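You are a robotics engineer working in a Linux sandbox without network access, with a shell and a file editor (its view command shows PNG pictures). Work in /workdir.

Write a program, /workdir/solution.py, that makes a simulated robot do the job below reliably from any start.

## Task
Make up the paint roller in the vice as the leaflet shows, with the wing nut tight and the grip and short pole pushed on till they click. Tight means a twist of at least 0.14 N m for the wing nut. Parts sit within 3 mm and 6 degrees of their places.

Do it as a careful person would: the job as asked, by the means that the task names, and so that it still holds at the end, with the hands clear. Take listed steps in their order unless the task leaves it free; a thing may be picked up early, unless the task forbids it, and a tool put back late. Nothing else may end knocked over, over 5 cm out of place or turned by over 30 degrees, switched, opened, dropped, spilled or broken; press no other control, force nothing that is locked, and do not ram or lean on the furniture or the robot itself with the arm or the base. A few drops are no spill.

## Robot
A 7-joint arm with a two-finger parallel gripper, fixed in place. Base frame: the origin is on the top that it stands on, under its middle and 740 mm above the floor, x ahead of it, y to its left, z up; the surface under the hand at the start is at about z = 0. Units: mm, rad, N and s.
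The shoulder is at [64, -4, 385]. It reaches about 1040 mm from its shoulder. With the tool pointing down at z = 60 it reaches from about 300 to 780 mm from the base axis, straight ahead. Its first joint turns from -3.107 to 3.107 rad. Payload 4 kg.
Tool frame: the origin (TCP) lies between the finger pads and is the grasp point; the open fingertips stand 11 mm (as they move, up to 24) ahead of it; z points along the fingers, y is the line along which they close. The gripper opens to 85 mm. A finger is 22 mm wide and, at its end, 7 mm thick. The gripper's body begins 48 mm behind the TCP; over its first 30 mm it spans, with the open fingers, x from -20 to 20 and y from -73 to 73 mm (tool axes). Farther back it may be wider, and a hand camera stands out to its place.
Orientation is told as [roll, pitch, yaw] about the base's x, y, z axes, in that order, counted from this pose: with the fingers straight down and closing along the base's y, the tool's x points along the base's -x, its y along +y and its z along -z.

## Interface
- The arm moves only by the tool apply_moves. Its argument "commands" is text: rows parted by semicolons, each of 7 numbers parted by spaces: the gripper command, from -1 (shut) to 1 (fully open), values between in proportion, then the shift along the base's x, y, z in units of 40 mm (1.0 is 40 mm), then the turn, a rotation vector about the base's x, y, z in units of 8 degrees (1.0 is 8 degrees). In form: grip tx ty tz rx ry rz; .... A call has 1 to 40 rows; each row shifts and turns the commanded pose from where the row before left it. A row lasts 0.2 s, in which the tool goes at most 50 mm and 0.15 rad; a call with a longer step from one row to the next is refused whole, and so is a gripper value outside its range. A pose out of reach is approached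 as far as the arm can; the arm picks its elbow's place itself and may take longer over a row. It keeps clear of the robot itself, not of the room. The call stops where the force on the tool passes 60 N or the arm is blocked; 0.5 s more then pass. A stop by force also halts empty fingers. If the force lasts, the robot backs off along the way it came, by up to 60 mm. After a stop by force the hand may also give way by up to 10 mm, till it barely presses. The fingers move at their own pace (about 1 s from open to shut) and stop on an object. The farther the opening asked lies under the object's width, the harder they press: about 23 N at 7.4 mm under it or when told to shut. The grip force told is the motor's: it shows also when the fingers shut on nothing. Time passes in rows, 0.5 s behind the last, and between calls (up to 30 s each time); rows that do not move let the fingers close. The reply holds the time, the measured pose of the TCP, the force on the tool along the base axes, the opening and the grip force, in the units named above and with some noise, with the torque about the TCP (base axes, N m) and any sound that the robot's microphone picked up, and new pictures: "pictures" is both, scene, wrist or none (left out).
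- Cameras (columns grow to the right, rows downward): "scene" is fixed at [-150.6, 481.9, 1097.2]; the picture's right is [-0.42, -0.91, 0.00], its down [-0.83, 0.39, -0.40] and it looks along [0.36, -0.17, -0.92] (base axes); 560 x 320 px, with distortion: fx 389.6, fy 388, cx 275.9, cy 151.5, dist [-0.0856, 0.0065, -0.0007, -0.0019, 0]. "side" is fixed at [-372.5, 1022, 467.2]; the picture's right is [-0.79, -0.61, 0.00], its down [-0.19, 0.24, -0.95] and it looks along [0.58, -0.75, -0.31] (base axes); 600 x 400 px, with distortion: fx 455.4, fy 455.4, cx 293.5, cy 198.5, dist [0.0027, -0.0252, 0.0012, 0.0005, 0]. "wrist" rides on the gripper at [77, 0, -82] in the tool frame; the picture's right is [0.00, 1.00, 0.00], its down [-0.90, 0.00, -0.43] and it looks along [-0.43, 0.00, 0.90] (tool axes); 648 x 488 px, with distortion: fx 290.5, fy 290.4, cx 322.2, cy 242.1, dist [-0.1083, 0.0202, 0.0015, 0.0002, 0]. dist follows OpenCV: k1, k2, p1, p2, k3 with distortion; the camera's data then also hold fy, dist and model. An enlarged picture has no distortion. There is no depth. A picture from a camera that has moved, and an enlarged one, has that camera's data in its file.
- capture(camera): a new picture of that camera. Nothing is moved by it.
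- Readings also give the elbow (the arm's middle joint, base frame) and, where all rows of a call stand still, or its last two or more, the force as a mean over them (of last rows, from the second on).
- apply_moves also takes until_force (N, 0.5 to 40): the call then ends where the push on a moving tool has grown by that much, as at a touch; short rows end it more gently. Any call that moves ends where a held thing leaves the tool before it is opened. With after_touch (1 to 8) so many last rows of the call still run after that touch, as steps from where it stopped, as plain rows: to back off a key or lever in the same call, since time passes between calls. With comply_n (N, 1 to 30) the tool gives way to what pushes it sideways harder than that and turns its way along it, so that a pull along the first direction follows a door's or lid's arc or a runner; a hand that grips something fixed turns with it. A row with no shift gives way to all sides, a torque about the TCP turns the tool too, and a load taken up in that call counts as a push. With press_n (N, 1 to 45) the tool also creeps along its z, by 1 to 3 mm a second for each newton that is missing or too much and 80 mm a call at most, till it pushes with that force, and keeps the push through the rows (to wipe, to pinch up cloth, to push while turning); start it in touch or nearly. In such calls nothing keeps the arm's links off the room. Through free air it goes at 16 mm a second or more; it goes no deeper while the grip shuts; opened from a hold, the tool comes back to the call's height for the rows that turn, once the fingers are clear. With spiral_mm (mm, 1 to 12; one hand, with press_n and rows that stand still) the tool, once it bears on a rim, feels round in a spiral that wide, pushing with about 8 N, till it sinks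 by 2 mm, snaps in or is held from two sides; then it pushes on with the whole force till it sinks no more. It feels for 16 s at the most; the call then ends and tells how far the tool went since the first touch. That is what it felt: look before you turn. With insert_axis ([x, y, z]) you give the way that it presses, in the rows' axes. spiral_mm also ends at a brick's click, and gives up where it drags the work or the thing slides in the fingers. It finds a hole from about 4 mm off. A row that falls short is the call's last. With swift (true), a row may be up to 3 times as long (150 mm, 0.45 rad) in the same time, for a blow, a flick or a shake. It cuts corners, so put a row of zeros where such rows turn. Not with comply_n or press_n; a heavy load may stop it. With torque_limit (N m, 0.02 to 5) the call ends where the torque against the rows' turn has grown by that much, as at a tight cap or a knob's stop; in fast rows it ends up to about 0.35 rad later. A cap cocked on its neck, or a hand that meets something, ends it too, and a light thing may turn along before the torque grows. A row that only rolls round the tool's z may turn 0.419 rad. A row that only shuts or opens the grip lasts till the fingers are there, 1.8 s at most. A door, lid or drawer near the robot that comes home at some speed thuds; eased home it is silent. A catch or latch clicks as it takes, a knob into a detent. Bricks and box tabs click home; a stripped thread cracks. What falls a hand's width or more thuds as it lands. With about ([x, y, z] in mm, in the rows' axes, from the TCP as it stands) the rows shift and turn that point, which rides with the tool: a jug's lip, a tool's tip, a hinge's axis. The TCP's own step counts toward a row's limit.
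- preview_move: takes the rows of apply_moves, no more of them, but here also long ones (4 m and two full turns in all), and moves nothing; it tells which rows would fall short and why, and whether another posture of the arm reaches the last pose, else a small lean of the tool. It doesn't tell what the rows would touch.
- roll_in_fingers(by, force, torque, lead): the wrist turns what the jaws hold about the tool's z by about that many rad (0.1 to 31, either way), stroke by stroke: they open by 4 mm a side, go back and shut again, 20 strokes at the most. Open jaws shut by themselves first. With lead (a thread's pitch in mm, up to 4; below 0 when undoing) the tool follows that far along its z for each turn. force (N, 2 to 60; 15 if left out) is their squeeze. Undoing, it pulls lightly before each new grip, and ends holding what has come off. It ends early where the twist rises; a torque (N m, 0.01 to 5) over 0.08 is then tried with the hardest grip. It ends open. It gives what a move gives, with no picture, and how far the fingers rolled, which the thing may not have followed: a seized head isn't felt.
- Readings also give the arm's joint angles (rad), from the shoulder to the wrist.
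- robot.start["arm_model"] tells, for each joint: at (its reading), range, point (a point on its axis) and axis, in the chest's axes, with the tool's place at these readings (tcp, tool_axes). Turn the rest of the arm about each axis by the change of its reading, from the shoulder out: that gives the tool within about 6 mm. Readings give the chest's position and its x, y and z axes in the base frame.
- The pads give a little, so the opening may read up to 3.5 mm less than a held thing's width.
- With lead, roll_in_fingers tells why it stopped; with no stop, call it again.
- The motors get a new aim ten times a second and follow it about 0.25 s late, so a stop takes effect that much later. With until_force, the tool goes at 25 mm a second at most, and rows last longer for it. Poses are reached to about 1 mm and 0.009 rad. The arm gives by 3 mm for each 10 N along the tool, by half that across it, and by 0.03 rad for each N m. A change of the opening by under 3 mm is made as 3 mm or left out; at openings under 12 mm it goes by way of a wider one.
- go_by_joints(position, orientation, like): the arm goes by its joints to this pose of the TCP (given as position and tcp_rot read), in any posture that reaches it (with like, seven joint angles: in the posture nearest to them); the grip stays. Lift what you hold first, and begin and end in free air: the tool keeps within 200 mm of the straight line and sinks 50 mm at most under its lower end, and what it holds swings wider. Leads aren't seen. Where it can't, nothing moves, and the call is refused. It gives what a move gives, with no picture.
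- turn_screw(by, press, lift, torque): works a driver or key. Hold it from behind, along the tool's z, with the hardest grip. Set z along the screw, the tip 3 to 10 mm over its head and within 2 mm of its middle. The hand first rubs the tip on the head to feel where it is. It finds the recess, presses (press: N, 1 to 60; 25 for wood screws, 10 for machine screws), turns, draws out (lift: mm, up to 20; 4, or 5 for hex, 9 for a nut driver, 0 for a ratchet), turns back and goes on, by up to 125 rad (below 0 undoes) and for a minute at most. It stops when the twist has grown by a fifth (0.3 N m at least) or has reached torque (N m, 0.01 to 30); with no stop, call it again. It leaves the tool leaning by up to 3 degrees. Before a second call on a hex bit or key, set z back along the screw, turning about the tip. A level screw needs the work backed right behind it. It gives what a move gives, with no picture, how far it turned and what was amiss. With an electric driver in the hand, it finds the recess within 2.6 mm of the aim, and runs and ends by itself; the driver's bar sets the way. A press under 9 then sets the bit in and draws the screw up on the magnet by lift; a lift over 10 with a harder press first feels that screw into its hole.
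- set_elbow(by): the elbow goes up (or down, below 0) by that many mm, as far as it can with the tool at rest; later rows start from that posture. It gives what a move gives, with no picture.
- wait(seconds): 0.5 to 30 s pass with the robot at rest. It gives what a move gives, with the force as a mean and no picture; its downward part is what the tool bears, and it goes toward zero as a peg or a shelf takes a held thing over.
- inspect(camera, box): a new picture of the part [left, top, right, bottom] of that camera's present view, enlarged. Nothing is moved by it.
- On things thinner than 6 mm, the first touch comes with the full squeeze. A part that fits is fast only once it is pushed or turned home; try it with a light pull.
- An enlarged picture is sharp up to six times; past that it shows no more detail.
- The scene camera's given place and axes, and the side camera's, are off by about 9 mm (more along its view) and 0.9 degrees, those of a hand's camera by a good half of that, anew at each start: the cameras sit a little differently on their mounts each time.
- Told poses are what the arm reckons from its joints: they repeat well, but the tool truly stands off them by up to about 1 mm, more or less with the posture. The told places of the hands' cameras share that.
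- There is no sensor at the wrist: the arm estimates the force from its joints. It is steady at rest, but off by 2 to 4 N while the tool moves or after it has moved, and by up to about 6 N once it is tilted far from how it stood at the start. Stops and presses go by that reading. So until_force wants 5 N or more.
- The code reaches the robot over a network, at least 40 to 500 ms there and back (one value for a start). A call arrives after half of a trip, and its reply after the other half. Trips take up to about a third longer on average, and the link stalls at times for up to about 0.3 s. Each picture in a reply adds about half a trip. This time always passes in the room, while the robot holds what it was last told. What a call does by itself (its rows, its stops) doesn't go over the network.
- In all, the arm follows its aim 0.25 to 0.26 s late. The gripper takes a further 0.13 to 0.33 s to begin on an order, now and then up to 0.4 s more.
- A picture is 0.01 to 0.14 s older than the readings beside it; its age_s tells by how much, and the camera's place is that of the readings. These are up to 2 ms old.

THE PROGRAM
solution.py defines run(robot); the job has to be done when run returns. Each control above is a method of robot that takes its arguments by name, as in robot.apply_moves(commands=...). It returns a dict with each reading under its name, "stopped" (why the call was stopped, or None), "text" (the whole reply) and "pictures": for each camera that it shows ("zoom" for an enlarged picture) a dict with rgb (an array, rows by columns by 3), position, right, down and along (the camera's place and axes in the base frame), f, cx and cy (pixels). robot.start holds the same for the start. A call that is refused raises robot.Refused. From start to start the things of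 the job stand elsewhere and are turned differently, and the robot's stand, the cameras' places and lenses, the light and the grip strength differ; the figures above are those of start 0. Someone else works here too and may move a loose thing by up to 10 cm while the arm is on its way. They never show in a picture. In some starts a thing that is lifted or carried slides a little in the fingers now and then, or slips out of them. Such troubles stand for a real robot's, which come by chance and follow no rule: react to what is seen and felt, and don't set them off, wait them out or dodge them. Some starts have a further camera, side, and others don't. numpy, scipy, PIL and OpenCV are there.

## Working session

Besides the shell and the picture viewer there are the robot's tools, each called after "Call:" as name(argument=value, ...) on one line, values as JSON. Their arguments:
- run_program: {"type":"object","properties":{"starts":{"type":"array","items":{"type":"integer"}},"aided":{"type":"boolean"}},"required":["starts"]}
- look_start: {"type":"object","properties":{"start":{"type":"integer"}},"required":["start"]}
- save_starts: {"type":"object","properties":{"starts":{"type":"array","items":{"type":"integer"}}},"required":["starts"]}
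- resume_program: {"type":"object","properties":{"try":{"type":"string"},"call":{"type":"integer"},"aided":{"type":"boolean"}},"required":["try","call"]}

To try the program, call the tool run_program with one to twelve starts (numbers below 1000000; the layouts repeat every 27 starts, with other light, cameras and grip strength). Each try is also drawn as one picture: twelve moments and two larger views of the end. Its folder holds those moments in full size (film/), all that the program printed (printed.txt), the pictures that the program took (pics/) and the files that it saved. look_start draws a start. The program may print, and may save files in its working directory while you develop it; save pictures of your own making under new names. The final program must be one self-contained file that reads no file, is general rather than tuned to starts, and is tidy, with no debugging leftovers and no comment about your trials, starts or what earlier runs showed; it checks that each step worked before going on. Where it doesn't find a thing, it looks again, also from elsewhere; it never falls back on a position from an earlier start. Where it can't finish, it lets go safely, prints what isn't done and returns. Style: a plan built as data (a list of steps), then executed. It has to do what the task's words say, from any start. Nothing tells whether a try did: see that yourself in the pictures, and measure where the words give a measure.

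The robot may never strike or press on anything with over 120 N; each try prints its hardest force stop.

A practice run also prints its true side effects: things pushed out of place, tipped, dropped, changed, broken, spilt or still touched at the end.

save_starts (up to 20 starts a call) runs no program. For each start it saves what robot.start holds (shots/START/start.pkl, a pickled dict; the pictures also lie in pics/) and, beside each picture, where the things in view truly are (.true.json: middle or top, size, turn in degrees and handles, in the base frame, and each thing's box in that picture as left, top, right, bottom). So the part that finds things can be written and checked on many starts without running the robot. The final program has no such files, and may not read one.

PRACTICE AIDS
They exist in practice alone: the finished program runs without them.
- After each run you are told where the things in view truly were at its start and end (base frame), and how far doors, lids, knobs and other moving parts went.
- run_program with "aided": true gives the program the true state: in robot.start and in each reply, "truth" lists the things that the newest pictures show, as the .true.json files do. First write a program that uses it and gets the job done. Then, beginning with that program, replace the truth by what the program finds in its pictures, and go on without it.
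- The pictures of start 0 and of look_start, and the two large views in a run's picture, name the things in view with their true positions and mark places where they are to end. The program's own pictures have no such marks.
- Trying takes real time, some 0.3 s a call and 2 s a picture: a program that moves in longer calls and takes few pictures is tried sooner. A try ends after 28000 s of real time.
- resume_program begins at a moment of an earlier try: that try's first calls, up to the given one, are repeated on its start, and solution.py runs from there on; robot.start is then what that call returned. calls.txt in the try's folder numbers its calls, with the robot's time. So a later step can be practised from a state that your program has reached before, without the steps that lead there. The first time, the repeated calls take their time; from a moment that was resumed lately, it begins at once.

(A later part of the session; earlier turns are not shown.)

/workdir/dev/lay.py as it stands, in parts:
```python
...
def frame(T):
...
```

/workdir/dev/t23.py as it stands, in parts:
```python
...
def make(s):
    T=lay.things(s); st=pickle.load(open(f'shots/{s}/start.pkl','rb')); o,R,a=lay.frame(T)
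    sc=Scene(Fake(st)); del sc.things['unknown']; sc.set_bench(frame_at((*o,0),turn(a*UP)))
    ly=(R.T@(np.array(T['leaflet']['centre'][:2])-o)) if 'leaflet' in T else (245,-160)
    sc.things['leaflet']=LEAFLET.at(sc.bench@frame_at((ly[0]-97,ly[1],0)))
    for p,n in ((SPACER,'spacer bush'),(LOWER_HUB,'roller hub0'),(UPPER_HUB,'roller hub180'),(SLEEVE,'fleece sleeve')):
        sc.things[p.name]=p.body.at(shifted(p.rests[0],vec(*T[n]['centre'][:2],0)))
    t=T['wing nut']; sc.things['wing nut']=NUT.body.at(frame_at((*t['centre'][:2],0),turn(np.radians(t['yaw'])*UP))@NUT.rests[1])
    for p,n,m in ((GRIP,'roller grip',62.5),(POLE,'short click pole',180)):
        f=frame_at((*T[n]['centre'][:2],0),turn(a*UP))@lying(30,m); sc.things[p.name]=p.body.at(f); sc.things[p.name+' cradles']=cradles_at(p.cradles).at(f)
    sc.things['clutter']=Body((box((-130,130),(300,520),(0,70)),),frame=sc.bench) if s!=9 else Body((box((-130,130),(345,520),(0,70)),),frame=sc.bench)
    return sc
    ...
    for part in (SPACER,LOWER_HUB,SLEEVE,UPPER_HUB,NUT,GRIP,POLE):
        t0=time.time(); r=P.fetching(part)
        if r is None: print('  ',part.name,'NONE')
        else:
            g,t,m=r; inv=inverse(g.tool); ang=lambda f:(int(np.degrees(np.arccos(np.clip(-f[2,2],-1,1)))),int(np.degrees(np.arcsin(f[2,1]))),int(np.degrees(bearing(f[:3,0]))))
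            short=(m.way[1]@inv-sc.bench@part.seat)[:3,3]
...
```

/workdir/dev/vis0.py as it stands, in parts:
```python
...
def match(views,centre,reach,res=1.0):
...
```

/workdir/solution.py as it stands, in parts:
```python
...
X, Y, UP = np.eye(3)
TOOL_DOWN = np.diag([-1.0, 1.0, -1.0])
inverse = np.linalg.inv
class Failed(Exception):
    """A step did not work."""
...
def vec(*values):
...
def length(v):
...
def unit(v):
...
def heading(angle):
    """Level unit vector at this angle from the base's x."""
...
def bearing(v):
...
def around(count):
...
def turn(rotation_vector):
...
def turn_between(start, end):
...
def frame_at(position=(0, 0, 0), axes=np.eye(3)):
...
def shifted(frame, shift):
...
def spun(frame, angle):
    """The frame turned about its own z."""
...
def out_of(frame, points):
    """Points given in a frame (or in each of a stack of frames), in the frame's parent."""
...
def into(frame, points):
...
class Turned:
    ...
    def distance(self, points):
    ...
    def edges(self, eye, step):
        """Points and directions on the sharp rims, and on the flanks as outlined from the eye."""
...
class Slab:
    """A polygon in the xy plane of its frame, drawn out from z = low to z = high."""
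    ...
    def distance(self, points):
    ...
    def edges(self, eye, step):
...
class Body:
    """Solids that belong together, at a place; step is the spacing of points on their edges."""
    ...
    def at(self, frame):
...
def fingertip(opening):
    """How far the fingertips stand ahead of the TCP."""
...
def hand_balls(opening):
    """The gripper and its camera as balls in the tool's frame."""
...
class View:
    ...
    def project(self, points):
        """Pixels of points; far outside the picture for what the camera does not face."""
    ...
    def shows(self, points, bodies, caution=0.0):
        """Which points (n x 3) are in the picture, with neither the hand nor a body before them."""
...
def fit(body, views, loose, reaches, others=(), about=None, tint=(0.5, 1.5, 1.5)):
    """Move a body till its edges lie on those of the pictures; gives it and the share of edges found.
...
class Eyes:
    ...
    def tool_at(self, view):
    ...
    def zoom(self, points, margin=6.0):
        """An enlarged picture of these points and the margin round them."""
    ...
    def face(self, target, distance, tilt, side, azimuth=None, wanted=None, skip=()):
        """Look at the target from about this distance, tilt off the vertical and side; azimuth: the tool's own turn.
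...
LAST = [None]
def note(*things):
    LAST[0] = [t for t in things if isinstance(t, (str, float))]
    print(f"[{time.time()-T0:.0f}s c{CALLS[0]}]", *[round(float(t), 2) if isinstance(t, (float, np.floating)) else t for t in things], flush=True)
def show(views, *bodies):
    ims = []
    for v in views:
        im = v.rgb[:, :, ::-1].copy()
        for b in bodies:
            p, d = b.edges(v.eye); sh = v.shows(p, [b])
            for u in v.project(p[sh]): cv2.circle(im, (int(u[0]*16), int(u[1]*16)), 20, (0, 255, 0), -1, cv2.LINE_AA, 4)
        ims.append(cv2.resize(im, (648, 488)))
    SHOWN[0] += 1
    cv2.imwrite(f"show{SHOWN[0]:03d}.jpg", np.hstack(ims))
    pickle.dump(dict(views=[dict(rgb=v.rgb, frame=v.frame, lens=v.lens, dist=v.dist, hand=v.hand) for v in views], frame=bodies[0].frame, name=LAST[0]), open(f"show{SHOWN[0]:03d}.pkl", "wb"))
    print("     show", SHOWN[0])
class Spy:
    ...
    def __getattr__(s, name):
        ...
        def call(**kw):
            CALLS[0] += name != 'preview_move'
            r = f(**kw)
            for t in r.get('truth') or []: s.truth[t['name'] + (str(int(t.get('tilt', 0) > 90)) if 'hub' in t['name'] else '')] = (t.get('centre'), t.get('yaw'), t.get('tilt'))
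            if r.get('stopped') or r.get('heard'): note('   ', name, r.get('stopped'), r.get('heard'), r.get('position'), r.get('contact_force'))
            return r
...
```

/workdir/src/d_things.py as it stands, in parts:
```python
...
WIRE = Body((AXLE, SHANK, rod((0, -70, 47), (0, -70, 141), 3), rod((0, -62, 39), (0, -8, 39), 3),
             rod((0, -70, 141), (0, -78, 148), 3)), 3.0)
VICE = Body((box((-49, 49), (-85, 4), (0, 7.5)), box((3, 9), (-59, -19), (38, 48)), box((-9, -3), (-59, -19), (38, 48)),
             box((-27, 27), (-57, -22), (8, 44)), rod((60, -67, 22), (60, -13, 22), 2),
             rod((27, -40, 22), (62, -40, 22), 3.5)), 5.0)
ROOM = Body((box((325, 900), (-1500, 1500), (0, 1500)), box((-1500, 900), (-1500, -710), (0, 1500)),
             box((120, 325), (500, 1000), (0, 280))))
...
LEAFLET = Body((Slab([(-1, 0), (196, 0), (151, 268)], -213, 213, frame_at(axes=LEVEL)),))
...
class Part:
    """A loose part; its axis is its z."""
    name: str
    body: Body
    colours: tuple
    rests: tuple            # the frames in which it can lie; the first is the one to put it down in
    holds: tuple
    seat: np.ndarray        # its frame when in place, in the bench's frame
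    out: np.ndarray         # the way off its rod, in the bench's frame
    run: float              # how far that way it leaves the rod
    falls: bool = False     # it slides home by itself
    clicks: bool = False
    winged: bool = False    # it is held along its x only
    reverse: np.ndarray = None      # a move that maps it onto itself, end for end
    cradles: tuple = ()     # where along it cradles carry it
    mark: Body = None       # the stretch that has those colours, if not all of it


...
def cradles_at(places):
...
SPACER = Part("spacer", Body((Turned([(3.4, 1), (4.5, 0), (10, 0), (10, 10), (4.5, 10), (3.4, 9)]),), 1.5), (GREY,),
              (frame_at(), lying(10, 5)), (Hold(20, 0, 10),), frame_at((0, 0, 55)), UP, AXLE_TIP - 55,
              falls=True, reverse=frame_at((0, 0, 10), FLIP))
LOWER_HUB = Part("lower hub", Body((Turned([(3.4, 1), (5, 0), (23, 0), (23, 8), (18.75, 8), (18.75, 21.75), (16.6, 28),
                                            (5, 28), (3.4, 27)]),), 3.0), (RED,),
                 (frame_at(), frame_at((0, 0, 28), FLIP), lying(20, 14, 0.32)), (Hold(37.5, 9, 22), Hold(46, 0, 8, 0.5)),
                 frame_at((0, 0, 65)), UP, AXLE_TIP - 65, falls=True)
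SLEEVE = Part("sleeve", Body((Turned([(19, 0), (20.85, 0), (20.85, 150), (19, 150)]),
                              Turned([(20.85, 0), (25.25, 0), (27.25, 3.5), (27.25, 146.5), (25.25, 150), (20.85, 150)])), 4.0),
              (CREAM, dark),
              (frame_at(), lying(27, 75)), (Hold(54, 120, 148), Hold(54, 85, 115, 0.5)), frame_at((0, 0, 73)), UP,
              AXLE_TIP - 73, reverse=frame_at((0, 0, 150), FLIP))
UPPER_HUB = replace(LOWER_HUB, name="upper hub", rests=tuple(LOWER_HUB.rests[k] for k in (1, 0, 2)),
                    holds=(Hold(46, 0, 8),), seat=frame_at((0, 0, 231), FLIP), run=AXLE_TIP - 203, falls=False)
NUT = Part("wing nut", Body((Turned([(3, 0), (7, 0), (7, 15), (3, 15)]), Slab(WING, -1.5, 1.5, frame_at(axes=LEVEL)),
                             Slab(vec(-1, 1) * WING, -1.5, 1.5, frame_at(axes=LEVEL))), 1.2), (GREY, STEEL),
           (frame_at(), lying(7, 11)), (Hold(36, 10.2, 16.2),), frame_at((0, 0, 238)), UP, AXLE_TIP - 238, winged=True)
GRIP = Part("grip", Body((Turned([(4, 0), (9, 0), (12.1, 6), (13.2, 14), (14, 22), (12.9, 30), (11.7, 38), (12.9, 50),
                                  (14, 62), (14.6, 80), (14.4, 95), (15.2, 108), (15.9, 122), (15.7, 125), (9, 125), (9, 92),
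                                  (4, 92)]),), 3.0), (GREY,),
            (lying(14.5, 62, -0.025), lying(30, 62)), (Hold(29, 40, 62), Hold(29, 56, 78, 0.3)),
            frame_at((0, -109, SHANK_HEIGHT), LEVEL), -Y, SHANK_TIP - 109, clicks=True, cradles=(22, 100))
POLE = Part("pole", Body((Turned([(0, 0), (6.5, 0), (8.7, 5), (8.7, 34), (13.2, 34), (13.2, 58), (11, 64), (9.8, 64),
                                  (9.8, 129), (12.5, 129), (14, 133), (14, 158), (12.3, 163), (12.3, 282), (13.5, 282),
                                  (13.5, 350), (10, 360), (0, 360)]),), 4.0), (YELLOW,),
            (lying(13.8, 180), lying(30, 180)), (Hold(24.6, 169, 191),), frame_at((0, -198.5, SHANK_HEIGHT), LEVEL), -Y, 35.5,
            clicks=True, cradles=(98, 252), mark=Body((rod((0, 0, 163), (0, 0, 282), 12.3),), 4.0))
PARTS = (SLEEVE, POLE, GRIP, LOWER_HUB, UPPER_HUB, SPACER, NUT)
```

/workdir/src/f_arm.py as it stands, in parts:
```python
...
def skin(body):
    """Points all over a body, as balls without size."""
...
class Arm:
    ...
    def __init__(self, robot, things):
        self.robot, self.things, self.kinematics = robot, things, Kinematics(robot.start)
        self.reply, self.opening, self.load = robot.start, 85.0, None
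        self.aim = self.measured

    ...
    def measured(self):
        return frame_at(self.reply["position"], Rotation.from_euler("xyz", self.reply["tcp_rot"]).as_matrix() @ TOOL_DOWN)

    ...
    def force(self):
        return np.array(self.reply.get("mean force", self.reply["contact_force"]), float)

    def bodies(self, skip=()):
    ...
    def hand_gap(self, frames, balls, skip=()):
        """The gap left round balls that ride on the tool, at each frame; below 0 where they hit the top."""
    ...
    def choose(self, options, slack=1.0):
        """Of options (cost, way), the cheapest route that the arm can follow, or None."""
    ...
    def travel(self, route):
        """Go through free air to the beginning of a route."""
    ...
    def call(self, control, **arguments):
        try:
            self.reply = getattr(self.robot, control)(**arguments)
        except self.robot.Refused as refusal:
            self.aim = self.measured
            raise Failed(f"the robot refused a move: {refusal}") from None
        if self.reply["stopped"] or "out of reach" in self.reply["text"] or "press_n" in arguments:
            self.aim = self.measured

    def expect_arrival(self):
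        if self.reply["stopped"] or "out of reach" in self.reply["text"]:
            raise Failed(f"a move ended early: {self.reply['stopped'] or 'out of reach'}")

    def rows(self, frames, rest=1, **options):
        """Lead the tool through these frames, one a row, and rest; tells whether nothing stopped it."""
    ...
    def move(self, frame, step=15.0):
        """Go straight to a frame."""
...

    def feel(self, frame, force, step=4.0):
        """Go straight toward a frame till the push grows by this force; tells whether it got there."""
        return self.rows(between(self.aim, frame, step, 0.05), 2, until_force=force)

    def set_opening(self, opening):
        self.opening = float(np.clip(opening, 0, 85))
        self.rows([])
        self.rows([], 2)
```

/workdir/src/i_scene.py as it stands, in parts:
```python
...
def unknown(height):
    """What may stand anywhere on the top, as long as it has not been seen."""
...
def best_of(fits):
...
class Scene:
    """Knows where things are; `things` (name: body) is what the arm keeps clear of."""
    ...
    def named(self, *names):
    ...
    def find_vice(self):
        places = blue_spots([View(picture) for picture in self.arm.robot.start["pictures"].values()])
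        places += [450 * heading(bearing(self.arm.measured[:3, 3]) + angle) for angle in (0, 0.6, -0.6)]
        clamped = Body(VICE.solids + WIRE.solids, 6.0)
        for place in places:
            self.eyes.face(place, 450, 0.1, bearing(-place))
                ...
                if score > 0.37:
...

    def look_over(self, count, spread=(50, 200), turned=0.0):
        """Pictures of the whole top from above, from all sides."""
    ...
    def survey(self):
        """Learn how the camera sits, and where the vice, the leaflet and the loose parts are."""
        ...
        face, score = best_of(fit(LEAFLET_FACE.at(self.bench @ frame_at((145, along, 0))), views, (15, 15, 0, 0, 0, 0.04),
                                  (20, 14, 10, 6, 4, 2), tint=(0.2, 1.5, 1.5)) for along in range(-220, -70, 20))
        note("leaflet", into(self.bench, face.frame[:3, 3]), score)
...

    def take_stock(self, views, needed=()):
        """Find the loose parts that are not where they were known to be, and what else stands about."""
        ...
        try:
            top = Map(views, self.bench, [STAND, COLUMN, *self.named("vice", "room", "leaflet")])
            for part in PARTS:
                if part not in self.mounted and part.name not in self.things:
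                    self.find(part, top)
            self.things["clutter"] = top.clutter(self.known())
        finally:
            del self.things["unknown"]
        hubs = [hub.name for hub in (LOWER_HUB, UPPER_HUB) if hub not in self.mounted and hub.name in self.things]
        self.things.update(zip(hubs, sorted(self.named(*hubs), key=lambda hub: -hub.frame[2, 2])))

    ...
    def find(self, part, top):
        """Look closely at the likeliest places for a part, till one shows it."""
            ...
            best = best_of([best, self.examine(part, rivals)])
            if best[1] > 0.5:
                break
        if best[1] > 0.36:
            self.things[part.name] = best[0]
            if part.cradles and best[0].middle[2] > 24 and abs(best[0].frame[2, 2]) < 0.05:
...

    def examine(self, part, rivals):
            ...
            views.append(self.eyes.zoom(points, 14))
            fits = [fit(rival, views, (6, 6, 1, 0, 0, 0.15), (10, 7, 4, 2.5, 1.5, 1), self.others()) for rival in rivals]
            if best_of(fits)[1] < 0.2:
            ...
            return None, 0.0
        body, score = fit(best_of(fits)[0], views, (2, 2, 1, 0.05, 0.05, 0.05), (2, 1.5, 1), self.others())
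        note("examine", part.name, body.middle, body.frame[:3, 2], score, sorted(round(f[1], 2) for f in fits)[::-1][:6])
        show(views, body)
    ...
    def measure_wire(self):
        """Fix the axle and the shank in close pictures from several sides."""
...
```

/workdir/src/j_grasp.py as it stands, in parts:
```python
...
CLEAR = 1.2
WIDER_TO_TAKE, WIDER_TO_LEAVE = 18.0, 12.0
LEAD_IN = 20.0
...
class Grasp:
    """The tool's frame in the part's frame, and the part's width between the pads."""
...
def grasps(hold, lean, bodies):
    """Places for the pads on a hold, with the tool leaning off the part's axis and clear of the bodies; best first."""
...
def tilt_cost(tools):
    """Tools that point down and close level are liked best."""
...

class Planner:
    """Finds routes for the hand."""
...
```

```bash
cd /workdir; python3 - <<'E'
p='src/d_things.py'; s=open(p).read()
s=s.replace("    falls: bool = False     # it slides home by itself\n","    slide: float = 0.0      # how far it may be left to slide home by itself\n")
s=s.replace("falls=True, reverse","slide=170, reverse").replace("AXLE_TIP - 65, falls=True)","AXLE_TIP - 65, slide=150)").replace(", falls=False)",", slide=0)")
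open(p,'w').write(s)

p='src/f_arm.py'; s=open(p).read()
s=s.replace("self.reply, self.opening, self.load = robot.start, 85.0, None","self.reply, self.opening, self.load, self.heard = robot.start, 85.0, None, \"\"")
s=s.replace('''        if self.reply["stopped"] or "out of reach" in self.reply["text"] or "press_n" in arguments:
            self.aim = self.measured

    def expect_arrival(self):
        if self.reply["stopped"] or "out of reach" in self.reply["text"]:
''','''        self.heard += str(self.reply.get("heard", ""))
        if self.ended_early:
            self.aim = self.measured

    @property
    def ended_early(self):
        return bool(self.reply["stopped"]) or "out of reach" in self.reply["text"]

    def expect_arrival(self):
        if self.ended_early:
''')
s=s.replace('''            if self.reply["stopped"] or "out of reach" in self.reply["text"]:
                return False''','''            if self.ended_early:
                return False''')
s=s.replace('''    def feel(self, frame, force, step=4.0):''','''    def steer(self, frame):
        """Go straight to a frame near by, and make up for what the arm misses it by."""
        self.move(frame, 6.0)
        for _ in range(2):
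            measured = self.measured
            miss, twist = frame[:3, 3] - measured[:3, 3], turn_between(measured[:3, :3], frame[:3, :3])
            if 0.35 < length(miss) + 50 * length(twist) < 3:
                self.move(frame_at(self.aim[:3, 3] + 0.7 * miss, turn(0.7 * twist) @ self.aim[:3, :3]))

    def feel(self, frame, force, step):''')
s=s.replace('''    def set_opening(self, opening):''','''    def relax(self):
        """Stop pushing on whatever is in touch."""
        self.rows([self.measured])

    def set_opening(self, opening):''')
open(p,'w').write(s)

p='src/j_grasp.py'; s=open(p).read()
s=s[:s.index("class Planner:")].replace("WIDER_TO_TAKE, WIDER_TO_LEAVE = 18.0, 12.0","WIDER = 12.0")+'''def tight_cost(room):
    return 0.08 * np.maximum(5 - room, 0) ** 2


class Planner:
    """Finds routes for the hand."""

    def __init__(self, scene):
        self.scene, self.arm = scene, scene.arm

    def room_along(self, starts, ends, opening):
        """The gaps round the hand, step by step, along straight ways of about one length."""
        count = 2 + int(length(ends[0, :3, 3] - starts[0, :3, 3]) / 8)
        frames = np.linspace(starts, ends, count, axis=1).reshape(-1, 4, 4)
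        return self.arm.hand_gap(frames, hand_balls(opening)).reshape(-1, count)

    def holdings(self, part):
        """The grasps that the top leaves free: (least cost, grasp, the tool's frames for it)."""
        lying_at, seat = self.scene.things[part.name].frame, inverse(self.scene.bench @ part.seat)
        near = [part.body.at(np.eye(4))] + [body.at(seat @ body.frame)
                                            for body in self.scene.named(*(other.name for other in self.scene.mounted))]
        frames = [lying_at] + ([] if part.reverse is None else [lying_at @ part.reverse])
        frames = np.concatenate([spun(frame, vec(-1, 1) * np.pi / 2 if part.winged else around(36)) for frame in frames])
        for hold, lean in itertools.product(part.holds, around(36)):
            axes = frames[:, :3, :3] @ turn(lean * Y) @ TOOL_DOWN
            left, balls = frames[(axes[:, 2, 2] < -0.45) & (np.abs(axes[:, 2, 1]) < 0.55)], hand_balls(hold.width)
            for grasp in grasps(hold, lean, near) if len(left) else []:
                tools = left @ grasp.tool
                free = (out_of(tools, balls[:, :3])[..., 2] - balls[:, 3]).min(1) > CLEAR
                if free.any():
                    yield grasp.cost + tilt_cost(tools[free]).min(), grasp, tools[free]
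                left = left[~free]

    def reaching(self, grasp, tools, costs=0.0):
        """The best route down to one of these frames and up again: above, there, lifted."""
        sides = tools[:, :3, 1]
        ways = np.stack([shifted(tools, 55 * unit(UP - sides * sides[:, 2:])), tools, shifted(tools, 60 * UP)], 1)
        room = self.room_along(ways[:, 0], tools, grasp.width + WIDER).min(1)
        costs = costs + grasp.cost + tilt_cost(tools) + tight_cost(room)
        return self.arm.choose(zip(costs[room > 0], ways[room > 0]))

    def mounting(self, part, grasp):
        """The best route that brings a held part onto its rod: before the rod, home or as near as can be, away."""
        out, lead = self.scene.bench[:3, :3] @ part.out, part.run + LEAD_IN
        homes = spun(self.scene.bench @ part.seat, around(24)) @ grasp.tool
        starts, opening, needed = shifted(homes, lead * out), grasp.width + WIDER, 4.0 if part.slide else 0.0
        room = np.minimum.accumulate(self.room_along(starts, homes, opening), 1)
        reached = (room > needed).sum(1) - 1
        short = lead * (1 - reached / (room.shape[1] - 1))
        ends = shifted(homes, short[:, None] * out)
        ways = np.stack([starts, ends, shifted(ends, -80 * ends[:, :3, 2])], 1)
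        least = np.minimum(room[np.arange(len(room)), reached], self.room_along(ends, ways[:, 2], opening).min(1))
        costs = tilt_cost(homes) + tight_cost(least) + 0.05 * short
        good = (least > needed) & (short <= part.slide)
        return self.arm.choose(zip(costs[good], ways[good]))

    def fetching(self, part, dearest):
        """The best grasp for taking a part and mounting it, and the route to take it by.

        Where mounting costs more than `dearest`, the part is to be put down and taken anew."""
        best, least = None, np.inf
        for floor, grasp, tools in sorted(self.holdings(part), key=lambda holding: holding[0]):
            seated = 0.7 + tilt_cost(spun(self.scene.bench @ part.seat, around(24)) @ grasp.tool).min()
            taking = floor + seated + 0.7 < least and self.reaching(grasp, tools)
            if taking and taking.cost + seated < least:
                mounting = self.mounting(part, grasp)
                cost = taking.cost + (mounting.cost if mounting and mounting.cost < dearest else dearest + 3)
                if cost < least:
                    best, least = (grasp, taking), cost
        if not best:
            raise Failed(f"the hand cannot get at the {part.name}")
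        return best

    def putting_down(self, part, grasp, was):
        """The best route to put a held part down as it lay before: in its cradles, or on a free spot."""
        if part.name + " cradles" in self.scene.things and was[2, 3] > 24:
            return self.reaching(grasp, was[None] @ grasp.tool)
        spots = out_of(self.scene.bench, [(x, y, 0) for x in range(-260, 120, 30) for y in range(-300, 260, 30)])
        room = np.min([body.distance(spots + 12 * UP, 150) for body in self.arm.bodies()] + [np.full(len(spots), 150)], 0)
        costs = np.abs(length(spots) - 520) / 150 - room / 25
        best = np.argsort(costs)[:5]
        resting = frame_at(axes=turn(np.outer(around(12), UP))) @ shifted(was, -part.body.at(was).middle * (1, 1, 0))
        tools = np.concatenate([shifted(resting, spot) @ grasp.tool for spot in spots[best]])
        return self.reaching(grasp, tools, np.repeat(costs[best], len(resting)))
'''
open(p,'w').write(s)

p='src/i_scene.py'; s=open(p).read()
s=s.replace("for along in range(-220, -70, 20))","for along in range(-260, -70, 20))")
a=s.index("    def take_stock("); b=s.index("        try:\n            top = Map")
s=s[:a]+'''    def take_stock(self, views):
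        """Find the loose parts, and what else stands about."""
        loose = [part for part in PARTS if part not in self.mounted]
        for part in loose:
            self.things.pop(part.name, None)
        self.things["unknown"] = unknown(160)
'''+s[b:]
s=s.replace('''            for part in PARTS:
                if part not in self.mounted and part.name not in self.things:
                    self.find(part, top)
''','''            for part in loose:
                self.find(part, top)
''')
s=s.replace("if hub not in self.mounted and hub.name in self.things]","if hub in loose and hub.name in self.things]")
s=s.replace("            if best[1] > 0.5:\n","            if best[1] > 0.42:\n")
s=s.replace("        if best[1] > 0.36:\n","        if best[1] > 0.33:\n")
s=s.replace('''        body, score = fit(best_of(fits)[0], views, (2, 2, 1, 0.05, 0.05, 0.05), (2, 1.5, 1), self.others())
''','''        body = best_of(fits)[0]
        slides = (0, -7, 7, -14, 14) if part.cradles else (0,)
        body, score = best_of(fit(body.at(body.frame @ frame_at(slide * UP)), views, (4, 4, 0.3, 0.004, 0.004, 0.1),
                                  (6, 4, 2.5, 1.5, 1), self.others()) for slide in slides)
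''')
s=s.replace("(6, 6, 1, 0, 0, 0.15)","(6, 6, 0.1, 0, 0, 0.15)")
s+='''
    def confirm(self, part):
        """Look from where the hand is whether a part still lies where it was seen; gives its frame."""
        body = self.things[part.name]
        view = self.eyes.zoom(skin(body)[:, :3], 10)
        found, score = fit(body, [view], (3, 3, 0.3, 0, 0, 0.05), (6, 4, 2.5, 1.5, 1), self.others(part.name))
        note("confirm", part.name, found.middle, found.middle - body.middle, score)
        show([view], found)
        if score < 0.3 or length(found.middle - body.middle) > 5:
            del self.things[part.name]
            raise Failed(f"the {part.name} is no longer where it was seen")
        self.things[part.name] = found
        return found.frame

    def at_seat(self, part):
        """Look for a part on its rod; gives it and how far it is from its seat, or None."""
        seat, out = self.bench @ part.seat, self.bench[:3, :3] @ part.out
        points, others = skin(part.body.at(seat))[:, :3], self.others(part.name)
        tilt, side = (0.2, bearing(self.bench[:, 0]) + np.pi) if part.clicks else (0.9, bearing(-seat[:3, 3]) + 1.0)
        self.eyes.face(points.mean(0), 160 + 0.6 * np.ptp(points, axis=0).max(), tilt, side,
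                       wanted=points[::1 + len(points) // 30], skip=[part.name])
        view = self.eyes.zoom(points, 16)
        starts = itertools.product((-6, 0, 6, 12) if part.winged else (0, 7, 14, 21), around(24)[:12] if part.winged else [0])
        fits = [fit(part.body.at(spun(shifted(seat, off * out), angle)), [view], (1, 1, 3, 0.01, 0.01, 0.15), (5, 3, 2, 1.2, 1),
                    others, shifted(seat, part.body.at(seat).middle - seat[:3, 3])) for off, angle in starts]
        body, score = best_of(fits)
        note("seat", part.name, into(seat, body.frame[:3, 3]), body.frame[:3, 2], score, [round(f[1], 2) for f in fits][:12])
        show([view], body)
        return (body, (body.frame[:3, 3] - seat[:3, 3]) @ out) if score > 0.3 else None
'''
open(p,'w').write(s)
E
cat > src/k_work.py <<'E'


# ---------------------------------------------------------------- the work

TOUCH = 6.0
SEARCH = [0 * X] * 2 + [radius * heading(angle) for radius, count in ((1.5, 6), (3, 10)) for angle in around(count)]
NUT_HOME = 232.0
NUT_BOSS = Grasp(frame_at(28 * UP, TOOL_DOWN), 14.0, 0.0)


class Job:
    """The steps of the job. Each raises Failed where it did not work, and can be begun again after recover()."""

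    def __init__(self, robot):
        self.scene = Scene(robot)
        self.arm, self.eyes, self.things = self.scene.arm, self.scene.eyes, self.scene.things
        self.planner, self.attempt = Planner(self.scene), 0
        self.part = self.grasp = self.was = self.way_out = None

    @property
    def holding(self):
        return self.grasp is not None and abs(self.arm.width - self.grasp.width) < 5

    def hold(self, part, grasp):
        self.part, self.grasp = part, grasp
        self.arm.load = part.body.at(inverse(grasp.tool))

    def expect_hold(self):
        if not self.holding:
            raise Failed(f"the {self.part.name} is not in the fingers")

    def let_go(self, frame):
        """Leave the held part, which is at this frame, and draw back."""
        self.arm.relax()
        self.arm.set_opening(self.grasp.width + WIDER)
        self.things[self.part.name] = self.part.body.at(frame)
        self.grasp = self.arm.load = None
        self.draw_back()

    def draw_back(self):
        way_out, self.way_out = self.way_out, None
        if way_out is not None:
            self.arm.move(way_out, 6.0)

    def lower(self, frame):
        """Come down gently to a frame; a touch short of it is a failure."""
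        arm = self.arm
        rest = (frame[:3, 3] - self.way_out[:3, 3]) * 0.15
        for _ in range(2):
            if arm.feel(shifted(frame, -rest), TOUCH, 3.0):
                arm.steer(shifted(frame, -rest))
                arm.feel(shifted(arm.aim, rest), TOUCH, 1.5)
            if length(arm.measured[:3, 3] - frame[:3, 3]) < 2.5:
                return
        raise Failed("something is in the hand's way")

    def take(self, part, dearest):
        grasp, route = self.planner.fetching(part, dearest)
        planned = self.things[part.name].frame
        note("take", part.name, inverse(grasp.tool)[:3, 2:].T, route.cost)
        self.arm.travel(route)
        self.arm.set_opening(grasp.width + WIDER)
        self.was = self.scene.confirm(part)
        self.way_out, there, lifted = self.was @ inverse(planned) @ route.way
        self.arm.move(self.way_out)
        self.lower(there)
        self.arm.set_opening(0)
        note("shut", self.arm.width, into(there, self.arm.measured[:3, 3]), self.arm.force)
        del self.things[part.name]
        self.hold(part, grasp)
        self.expect_hold()
        self.way_out = lifted
        self.draw_back()

    def look_in_hand(self):
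        """See how the part lies in the fingers; tells whether that is about as it was thought to."""
        self.arm.rows([], 2)
        self.expect_hold()
        load, pads = self.arm.load, frame_at((0, 0, fingertip(self.grasp.width) - 8))
        view = self.eyes.zoom(out_of(self.arm.measured, skin(load)[:, :3]), 8)
        tool = self.eyes.tool_at(view)
        body, score = fit(load.at(tool @ load.frame), [view], (2, 0.4, 2, 0.01, 0.06, 0.01), (5, 3, 2, 1.2, 0.8),
                          self.scene.others(), tool @ pads)
        change = inverse(tool @ pads) @ body.frame @ inverse(load.frame) @ pads
        note("in hand", self.part.name, change[:3, 3], np.degrees(turn_between(np.eye(3), change[:3, :3])), score)
        show([view], body)
        if score < 0.25:
            raise Failed(f"the {self.part.name} does not show in the fingers as it should")
        self.hold(self.part, replace(self.grasp, tool=inverse(body.frame) @ tool))
        return length(change[:3, 3]) + 40 * length(turn_between(np.eye(3), change[:3, :3])) < 4

    def bring(self, part, dearest):
        """Carry the held part before its rod; gives the way on from there, as the part's frames."""
        for _ in range(3):
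            route = self.planner.mounting(part, self.grasp)
            if not route or route.cost > dearest:
                raise Failed(f"the {part.name} cannot be mounted as it is held")
            way = route.way @ self.arm.load.frame
            note("bring", route.cost, way[1][:3, 3])
            self.arm.travel(route)
            if self.look_in_hand():
                return way
        raise Failed(f"the {part.name} keeps moving in the fingers")

    def thread(self, part, home):
        """Lead the held part along its rod to this frame; where it catches, feel round for the way on."""
        arm, out = self.arm, self.scene.bench[:3, :3] @ part.out
        ahead = part.run + 6 - (home - self.scene.bench @ part.seat)[:3, 3] @ out
        for offset in SEARCH:
            arm.steer(shifted(home, ahead * out + home[:3, :3] @ offset) @ self.grasp.tool)
            arm.feel(shifted(arm.aim, -(ahead + 1.5) * out), TOUCH, 1.5)
            self.expect_hold()
            ahead = (arm.measured @ arm.load.frame - home)[:3, 3] @ out
            note("thread", offset, ahead, arm.force, into(home, (arm.measured @ arm.load.frame)[:3, 3]))
            if ahead < 3.5:
                return
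            ahead += 5
            arm.move(shifted(arm.aim, 5 * out), 2.0)
            self.look_in_hand()
        raise Failed(f"the {part.name} does not go onto its rod")

    def click(self, part):
        """Push the held part on till it clicks."""
        arm, out = self.arm, self.scene.bench[:3, :3] @ part.out
        for _ in range(16):
            if "snap" in arm.heard or "click" in arm.heard:
                return
            arm.move(shifted(arm.aim, -1.5 * out))
            note("push", arm.force, arm.measured[:3, 3])
        raise Failed(f"the {part.name} does not click")

    def mount(self, part):
        scene, dearest = self.scene, 6.0 + 2 * self.attempt
        if part.name not in self.things:
            scene.take_stock(scene.look_over(6, turned=0.4 * self.attempt))
        if part.name not in self.things:
            raise Failed(f"the {part.name} is not to be found")
        self.take(part, dearest)
        self.way_out, home, away = self.bring(part, dearest) @ self.grasp.tool
        home, self.arm.heard = home @ self.arm.load.frame, ""
        self.thread(part, home)
        if part.clicks:
            self.click(part)
        self.way_out = away
        self.let_go(scene.bench @ part.seat)
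        found = scene.at_seat(part)
        if not found or abs(found[1]) > 3:
            raise Failed(f"the {part.name} does not sit in its place")
        scene.mounted.append(part)
        self.things[part.name] = found[0]

    def tighten(self):
        """Turn the wing nut down by half turns, till it stops."""
        arm, axle = self.arm, self.scene.bench
        nut = into(axle, self.things[NUT.name].frame[:3, 3])[2]
        wings = bearing(self.things[NUT.name].frame[:, 0]) - bearing(axle[:, 0])
        tools = spun(axle @ frame_at(nut * UP), wings + vec(0, np.pi)) @ NUT_BOSS.tool
        route = arm.choose((0, [shifted(tool, 60 * UP), tool, spun(tool, np.pi / 2), spun(tool, np.pi)]) for tool in tools)
        if not route:
            raise Failed("the hand cannot get at the wing nut")
        arm.travel(route)
        arm.set_opening(48)
        self.way_out = route.way[0]
        self.lower(route.way[1])
        start = arm.aim
        for stroke in range(20):
            start = shifted(start, -0.5 * UP * (nut - 0.5 * stroke > NUT_HOME))
            arm.set_opening(0)
            if abs(arm.width - NUT_BOSS.width) > 4:
                raise Failed("the wing nut is not between the fingers")
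            tight = self.twist(start)
            arm.relax()
            arm.set_opening(48)
            if tight:
                self.way_out = shifted(arm.aim, 60 * UP)
                self.draw_back()
                break
            arm.rows(spun(start, np.linspace(np.pi, 0, 10)))
            arm.expect_arrival()
        else:
            raise Failed("the wing nut does not get tight")
        found = self.scene.at_seat(NUT)
        if not found or abs(into(axle, found[0].frame[:3, 3])[2] - NUT_HOME) > 3:
            raise Failed("the wing nut is not down on the hub")
        self.things[NUT.name] = found[0]

    def twist(self, start):
        """Half a turn clockwise from this frame of the tool; tells whether the nut came tight on the way."""
        arm = self.arm
        free = arm.reply["wrist_torque"][2]
        for _ in range(6):
            done = np.arccos(np.clip(arm.aim[:3, 0] @ start[:3, 0], -1, 1))
            if arm.rows(spun(start, np.arange(np.pi, done, -0.05)[::-1]), torque_limit=0.3):
                note("stroke", arm.reply["wrist_torque"][2] - free, arm.force)
                return False
            for _ in range(8):
                arm.rows([spun(arm.aim, 0.025)])
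                note("nip", arm.reply["wrist_torque"][2] - free, arm.width)
                if arm.reply["wrist_torque"][2] - free > 0.55:
                    return True
        raise Failed("the wing nut does not turn freely")

    def put_down(self):
        route = self.planner.putting_down(self.part, self.grasp, self.was)
        if not route:
            raise Failed(f"there is no place to put the {self.part.name} down")
        self.arm.travel(route)
        self.way_out = route.way[0]
        self.arm.feel(shifted(route.way[1], 10 * (route.way[0] - route.way[1])[:3, 3] / 55), TOUCH, 3.0)
        self.arm.feel(shifted(route.way[1], -3 * UP), TOUCH, 1.0)
        self.let_go(route.way[1] @ self.arm.load.frame)

    def recover(self):
        """Get into free air with empty fingers."""
        if not self.holding:
            self.grasp = self.arm.load = None
            if self.arm.opening == 0:
                self.arm.set_opening(self.arm.width + WIDER)
        self.draw_back()
        if self.holding:
            self.put_down()
E
cat > src/z_plan.py <<'E'


# ---------------------------------------------------------------- the plan

@dataclass(frozen=True)
class Step:
    words: str
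    do: callable
    attempts: int = 5


PLAN = [
    Step("find the vice", lambda job: job.scene.find_vice(), 2),
    Step("find the parts", lambda job: job.scene.survey(), 3),
    Step("measure the roller's wire", lambda job: job.scene.measure_wire(), 2),
    Step("put the spacer on the axle", lambda job: job.mount(SPACER)),
    Step("put the lower hub on the axle", lambda job: job.mount(LOWER_HUB)),
    Step("put the sleeve on the lower hub", lambda job: job.mount(SLEEVE)),
    Step("put the upper hub in the sleeve", lambda job: job.mount(UPPER_HUB)),
    Step("put the wing nut on the axle", lambda job: job.mount(NUT)),
    Step("tighten the wing nut", Job.tighten),
    Step("push the grip on till it clicks", lambda job: job.mount(GRIP)),
    Step("push the pole in till it clicks", lambda job: job.mount(POLE)),
]


def carry_out(step, job):
    """Try a step till it has worked; tells whether it has."""
    for job.attempt in range(step.attempts):
        try:
            job.recover()
            step.do(job)
            return True
        except Failed as trouble:
            print(f"Trouble, trying to {step.words}: {trouble}.")
    return False


def run(robot):
    job = Job(robot)
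    for number, step in enumerate(PLAN):
        if not carry_out(step, job):
            print("Not done: " + "; ".join(left.words for left in PLAN[number:]) + ".")
            break
    else:
        print("The roller is made up.")
E
cat > dev/tail_common.py <<'E'


# ---- development only
import time, pickle, base64, traceback, builtins
np.set_printoptions(precision=2, suppress=True, linewidth=220)
T0 = time.time(); SHOWN = [0]; CALLS = [0]; LAST = [None]; LOG = open('log.txt', 'w')
def note(*things):
    LAST[0] = [t for t in things if isinstance(t, (str, float))]
    builtins.print(f"[{time.time()-T0:.0f}s c{CALLS[0]}]", *[round(float(t), 2) if isinstance(t, (float, np.floating)) else str(t).replace('\n', '') for t in things], file=LOG, flush=True)
def print(*things):
    builtins.print(*things); note(*things)
def show(views, *bodies):
    ims = []
    for v in views:
        im = v.rgb[:, :, ::-1].copy()
        for b in bodies:
            p, d = b.edges(v.eye); sh = v.shows(p, [b])
            for u in v.project(p[sh]): cv2.circle(im, (int(u[0]*16), int(u[1]*16)), 20, (0, 255, 0), -1, cv2.LINE_AA, 4)
        ims.append(cv2.resize(im, (648, 488)))
    SHOWN[0] += 1
    cv2.imwrite(f"show{SHOWN[0]:03d}.jpg", np.hstack(ims))
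    pickle.dump(dict(views=[dict(rgb=v.rgb, frame=v.frame, lens=v.lens, dist=v.dist, hand=v.hand) for v in views], frame=bodies[0].frame, name=LAST[0], tool=JOB[0].arm.measured, things={k: b.frame for k, b in JOB[0].things.items()}, truth=JOB[0].arm.robot.now, load=JOB[0].arm.load and JOB[0].arm.load.frame), open(f"show{SHOWN[0]:03d}.pkl", "wb"))
    word = {'spacer': 'spacer', 'lower hub': 'hub', 'upper hub': 'hub', 'sleeve': 'sleeve', 'wing nut': 'nut', 'grip': 'grip', 'pole': 'pole'}.get(LAST[0][1] if len(LAST[0]) > 1 else '', '?')
    builtins.print("          show", SHOWN[0], bodies[0].middle, [(t['centre'], t['yaw'], t['tilt']) for t in JOB[0].arm.robot.now if word in t['name'] and length(vec(*t['centre']) - bodies[0].middle) < 40], file=LOG, flush=True)
class Spy:
    def __init__(s, robot): s.r = robot; s.start = robot.start; s.Refused = robot.Refused; s.now = []
    def __getattr__(s, name):
        f = getattr(s.r, name)
        def call(**kw):
            r = f(**kw)
            CALLS[0] += name != 'preview_move'
            if r.get('pictures'): s.now = r.get('truth') or []
            if r.get('stopped') or r.get('heard'): note('   ', name, (r.get('stopped') or '')[:70], r.get('heard'), r.get('position'), r.get('contact_force'))
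            return r
        return call
JOB = [None]; STATE = None
KNOWN = dict(vice=VICE, wire=WIRE, room=ROOM, leaflet=LEAFLET, **{p.name: p.body for p in PARTS}, **{p.name + ' cradles': cradles_at(p.cradles) for p in PARTS if p.cradles})
def dump(job, number):
    st = dict(job.arm.robot.start); st['pictures'] = {'wrist': dict(st['pictures']['wrist'], rgb=None)}
    pickle.dump(dict(start=st, number=number, calls=CALLS[0], bench=job.scene.bench, mounted=[p.name for p in job.scene.mounted], mount=job.eyes.mount, places=job.eyes.places,
                     things={k: b.frame if k in KNOWN else [(s.outline, s.high[2]) for s in b.solids] for k, b in job.things.items()}, aim=job.arm.aim, opening=job.arm.opening), open(f'state{number}.pkl', 'wb'))
real_carry_out = carry_out
def carry_out(step, job):
    number = PLAN.index(step)
    if STATE and number < STATE['number'] or number >= STOP: return True
    dump(job, number); note('==== step', number, step.words, 't', job.arm.reply['t'])
    return real_carry_out(step, job)
RealJob, real_run, STOP = Job, run, 99
def Job(robot):
    if STATE:
        now = robot.start; robot.start = STATE['start']; robot.start['pictures']['wrist']['rgb'] = np.zeros((488, 648, 3), np.uint8)
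    job = JOB[0] = RealJob(robot)
    if STATE:
        CALLS[0] = STATE['calls']; job.arm.reply = now if 'position' in now else robot.r.wait(seconds=0.5); CALLS[0] += 'position' not in now
        job.arm.aim, job.arm.opening = STATE['aim'], STATE['opening']; job.things.clear()
        job.things.update({k: KNOWN[k].at(f) if k in KNOWN else Body(tuple(Slab(o, 0, h) for o, h in f), frame=np.eye(4)) for k, f in STATE['things'].items()})
        job.scene.bench, job.scene.mounted = STATE['bench'], [p for n in STATE['mounted'] for p in PARTS if p.name == n]
        job.eyes.mount, job.eyes.places = STATE['mount'], STATE['places']
    return job
def run(robot):
    try: real_run(Spy(robot))
    except Exception: note(traceback.format_exc()); raise
    note('end t', JOB[0].arm.reply['t'])
E
cat > dev/build.py <<'E'
"""build.py [RUN STEP [STOP]] | final"""
import sys,glob,pickle,base64,re
src=''.join(open(f).read() for f in sorted(glob.glob('/workdir/src/*.py')))
if sys.argv[1:]==['final']:
    src=''.join(l for l in src.splitlines(True) if not re.match(r'\s*(note|show)\(',l))
else:
    src+=open('/workdir/dev/tail_common.py').read()
    if len(sys.argv)>2:
        raw=open(f'/workdir/runs/{sys.argv[1]}/state{sys.argv[2]}.pkl','rb').read()
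        src+=f'STATE = pickle.loads(base64.b64decode({base64.b64encode(raw)!r}))\n'; print('call',pickle.loads(raw)['calls'])
    if len(sys.argv)>3: src+=f'STOP = {sys.argv[3]}\n'
open('/workdir/solution.py','w').write(src); compile(src,'s','exec')
E
sed -i 's/r=P.fetching(part)/r=P.fetching(part,6)/; s/g,t,m=r;/g,t=r; m=P.mounting(part,g) or t;/; s/if r is None: print/if r is None: print/' dev/t23.py
python3 dev/build.py; python3 dev/t23.py 0
```

```text
start 0
   spacer     lean -40 w 20 org [11.2  0.  25.8] c 1.8 take 2.7 (40, 0, 80) mount 3.3 (40, 0, -75) short 48  12.9s
   lower hub  lean -40 w 37.5 org [16.   0.  31.1] c 1.2 take 2.4 (40, 0, 49) mount 2.5 (40, 0, -75) short 32  8.2s
   sleeve     lean -0 w 54 org [ -0.    0.  141.6] c 0.3 take 1.4 (0, 0, 30) mount 0.2 (0, 0, 104) short 0  1.3s
   upper hub  lean 180 w 46 org [-0.  0. 15.] c 1.6 take 2.0 (0, 0, -170) mount 0.3 (0, 0, 75) short 0  0.6s
   wing nut   lean 100 w 36 org [-13.    0.   18.2] c 1.5 take 2.2 (9, 0, 102) mount 3.5 (100, 0, -75) short 0  1.8s
   grip       lean 100 w 29 org [-50.2   0.    1.9] c 0.4 take 1.1 (9, 0, -90) mount 0.6 (9, 0, -90) short 0  1.9s
   pole       lean -110 w 24.6 org [169.1   0.  -50.7] c 0.4 take 0.9 (20, 0, 90) mount 1.2 (24, -14, 95) short 0  2.3s
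```

Call:
run_program(starts=[0,2], aided=true)

```text
start 0: the program ran to its end; ended at 952 s after 428 calls; force stops 0; side effects: rl nut is still touched; picture: runs/021_start0/film.png
truly, at the start (base frame, mm): spacer bush middle [139.0, 374.0, 5.0], turned 126.0 degrees; roller hub middle [117.0, 487.0, 14.0], turned 20.0 degrees; fleece sleeve middle [263.0, 502.0, 75.0], turned 23.0 degrees; roller hub middle [146.0, 638.0, 14.0], turned 127.0 degrees; wing nut middle [358.0, 379.0, 7.0], turned -168.0 degrees; roller grip middle [151.0, 258.0, 30.0], turned -177.0 degrees; short click pole middle [356.0, 105.0, 30.0], turned -180.0 degrees; leaflet middle [503.0, 301.0, 133.0], turned -89.0 degrees
truly, at the end (base frame, mm): spacer bush middle [259.0, 450.0, 60.0], turned -22.0 degrees; roller hub middle [259.0, 450.0, 79.0], turned -120.0 degrees; fleece sleeve middle [260.0, 451.0, 148.0], turned 33.0 degrees; roller hub middle [260.0, 451.0, 217.0], turned 61.0 degrees; wing nut middle [260.0, 453.0, 278.0], turned -165.0 degrees; roller grip middle [151.0, 258.0, 30.0], turned -177.0 degrees; short click pole middle [356.0, 105.0, 30.0], turned -180.0 degrees; leaflet middle [503.0, 301.0, 133.0], turned -89.0 degrees; candle bulb middle [292.0, 767.0, 32.0], turned 90.0 degrees; candle bulb middle [348.0, 767.0, 32.0], turned 90.0 degrees
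truly, parts that move: right window turns from 0 (shut) to 40 (open) degrees: 0 at the start, 0 to 0 on the way, 0 at the end
Trouble, trying to put the wing nut on the axle: the wing nut does not go onto its rod.
Trouble, trying to put the wing nut on the axle: there is no place to put the wing nut down.
Trouble, trying to put the wing nut on the axle: there is no place to put the wing nut down.
Trouble, trying to put the wing nut on the axle: there is no place to put the wing nut down.
Trouble, trying to put the wing nut on the axle: there is no place to put the wing nut down.
Not done: put the wing nut on the axle; tighten the wing nut; push the grip on till it clicks; push the pole in till it clicks.

start 2: the program ran to its end; ended at 399 s after 129 calls; force stops 0; side effects: rl bush is still touched; picture: runs/021_start2/film.png
truly, at the start (base frame, mm): spacer bush middle [68.0, 421.0, 5.0], turned 136.0 degrees; roller hub middle [192.0, 515.0, 14.0], turned 88.0 degrees; fleece sleeve middle [413.0, 606.0, 75.0], turned 39.0 degrees; roller hub middle [214.0, 709.0, 14.0], turned 71.0 degrees; wing nut middle [273.0, 630.0, 7.0], turned 129.0 degrees; roller grip middle [201.0, 308.0, 30.0], turned -177.0 degrees; short click pole middle [406.0, 155.0, 30.0], turned 180.0 degrees; leaflet middle [558.0, 337.0, 133.0], turned -87.0 degrees
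truly, at the end (base frame, mm): spacer bush middle [68.0, 421.0, 65.0], turned 135.0 degrees; roller hub middle [192.0, 515.0, 14.0], turned 88.0 degrees; fleece sleeve middle [413.0, 606.0, 75.0], turned 39.0 degrees; roller hub middle [214.0, 709.0, 14.0], turned 71.0 degrees; wing nut middle [273.0, 630.0, 7.0], turned 129.0 degrees; roller grip middle [201.0, 308.0, 30.0], turned -177.0 degrees; short click pole middle [406.0, 155.0, 30.0], turned 180.0 degrees
Trouble, trying to put the spacer on the axle: the spacer cannot be mounted as it is held.
Trouble, trying to put the spacer on the axle: there is no place to put the spacer down.
Trouble, trying to put the spacer on the axle: there is no place to put the spacer down.
Trouble, trying to put the spacer on the axle: there is no place to put the spacer down.
Trouble, trying to put the spacer on the axle: there is no place to put the spacer down.
Not done: put the spacer on the axle; put the lower hub on the axle; put the sleeve on the lower hub; put the upper hub in the sleeve; put the wing nut on the axle; tighten the wing nut; push the grip on till it clicks; push the pole in till it clicks.
```

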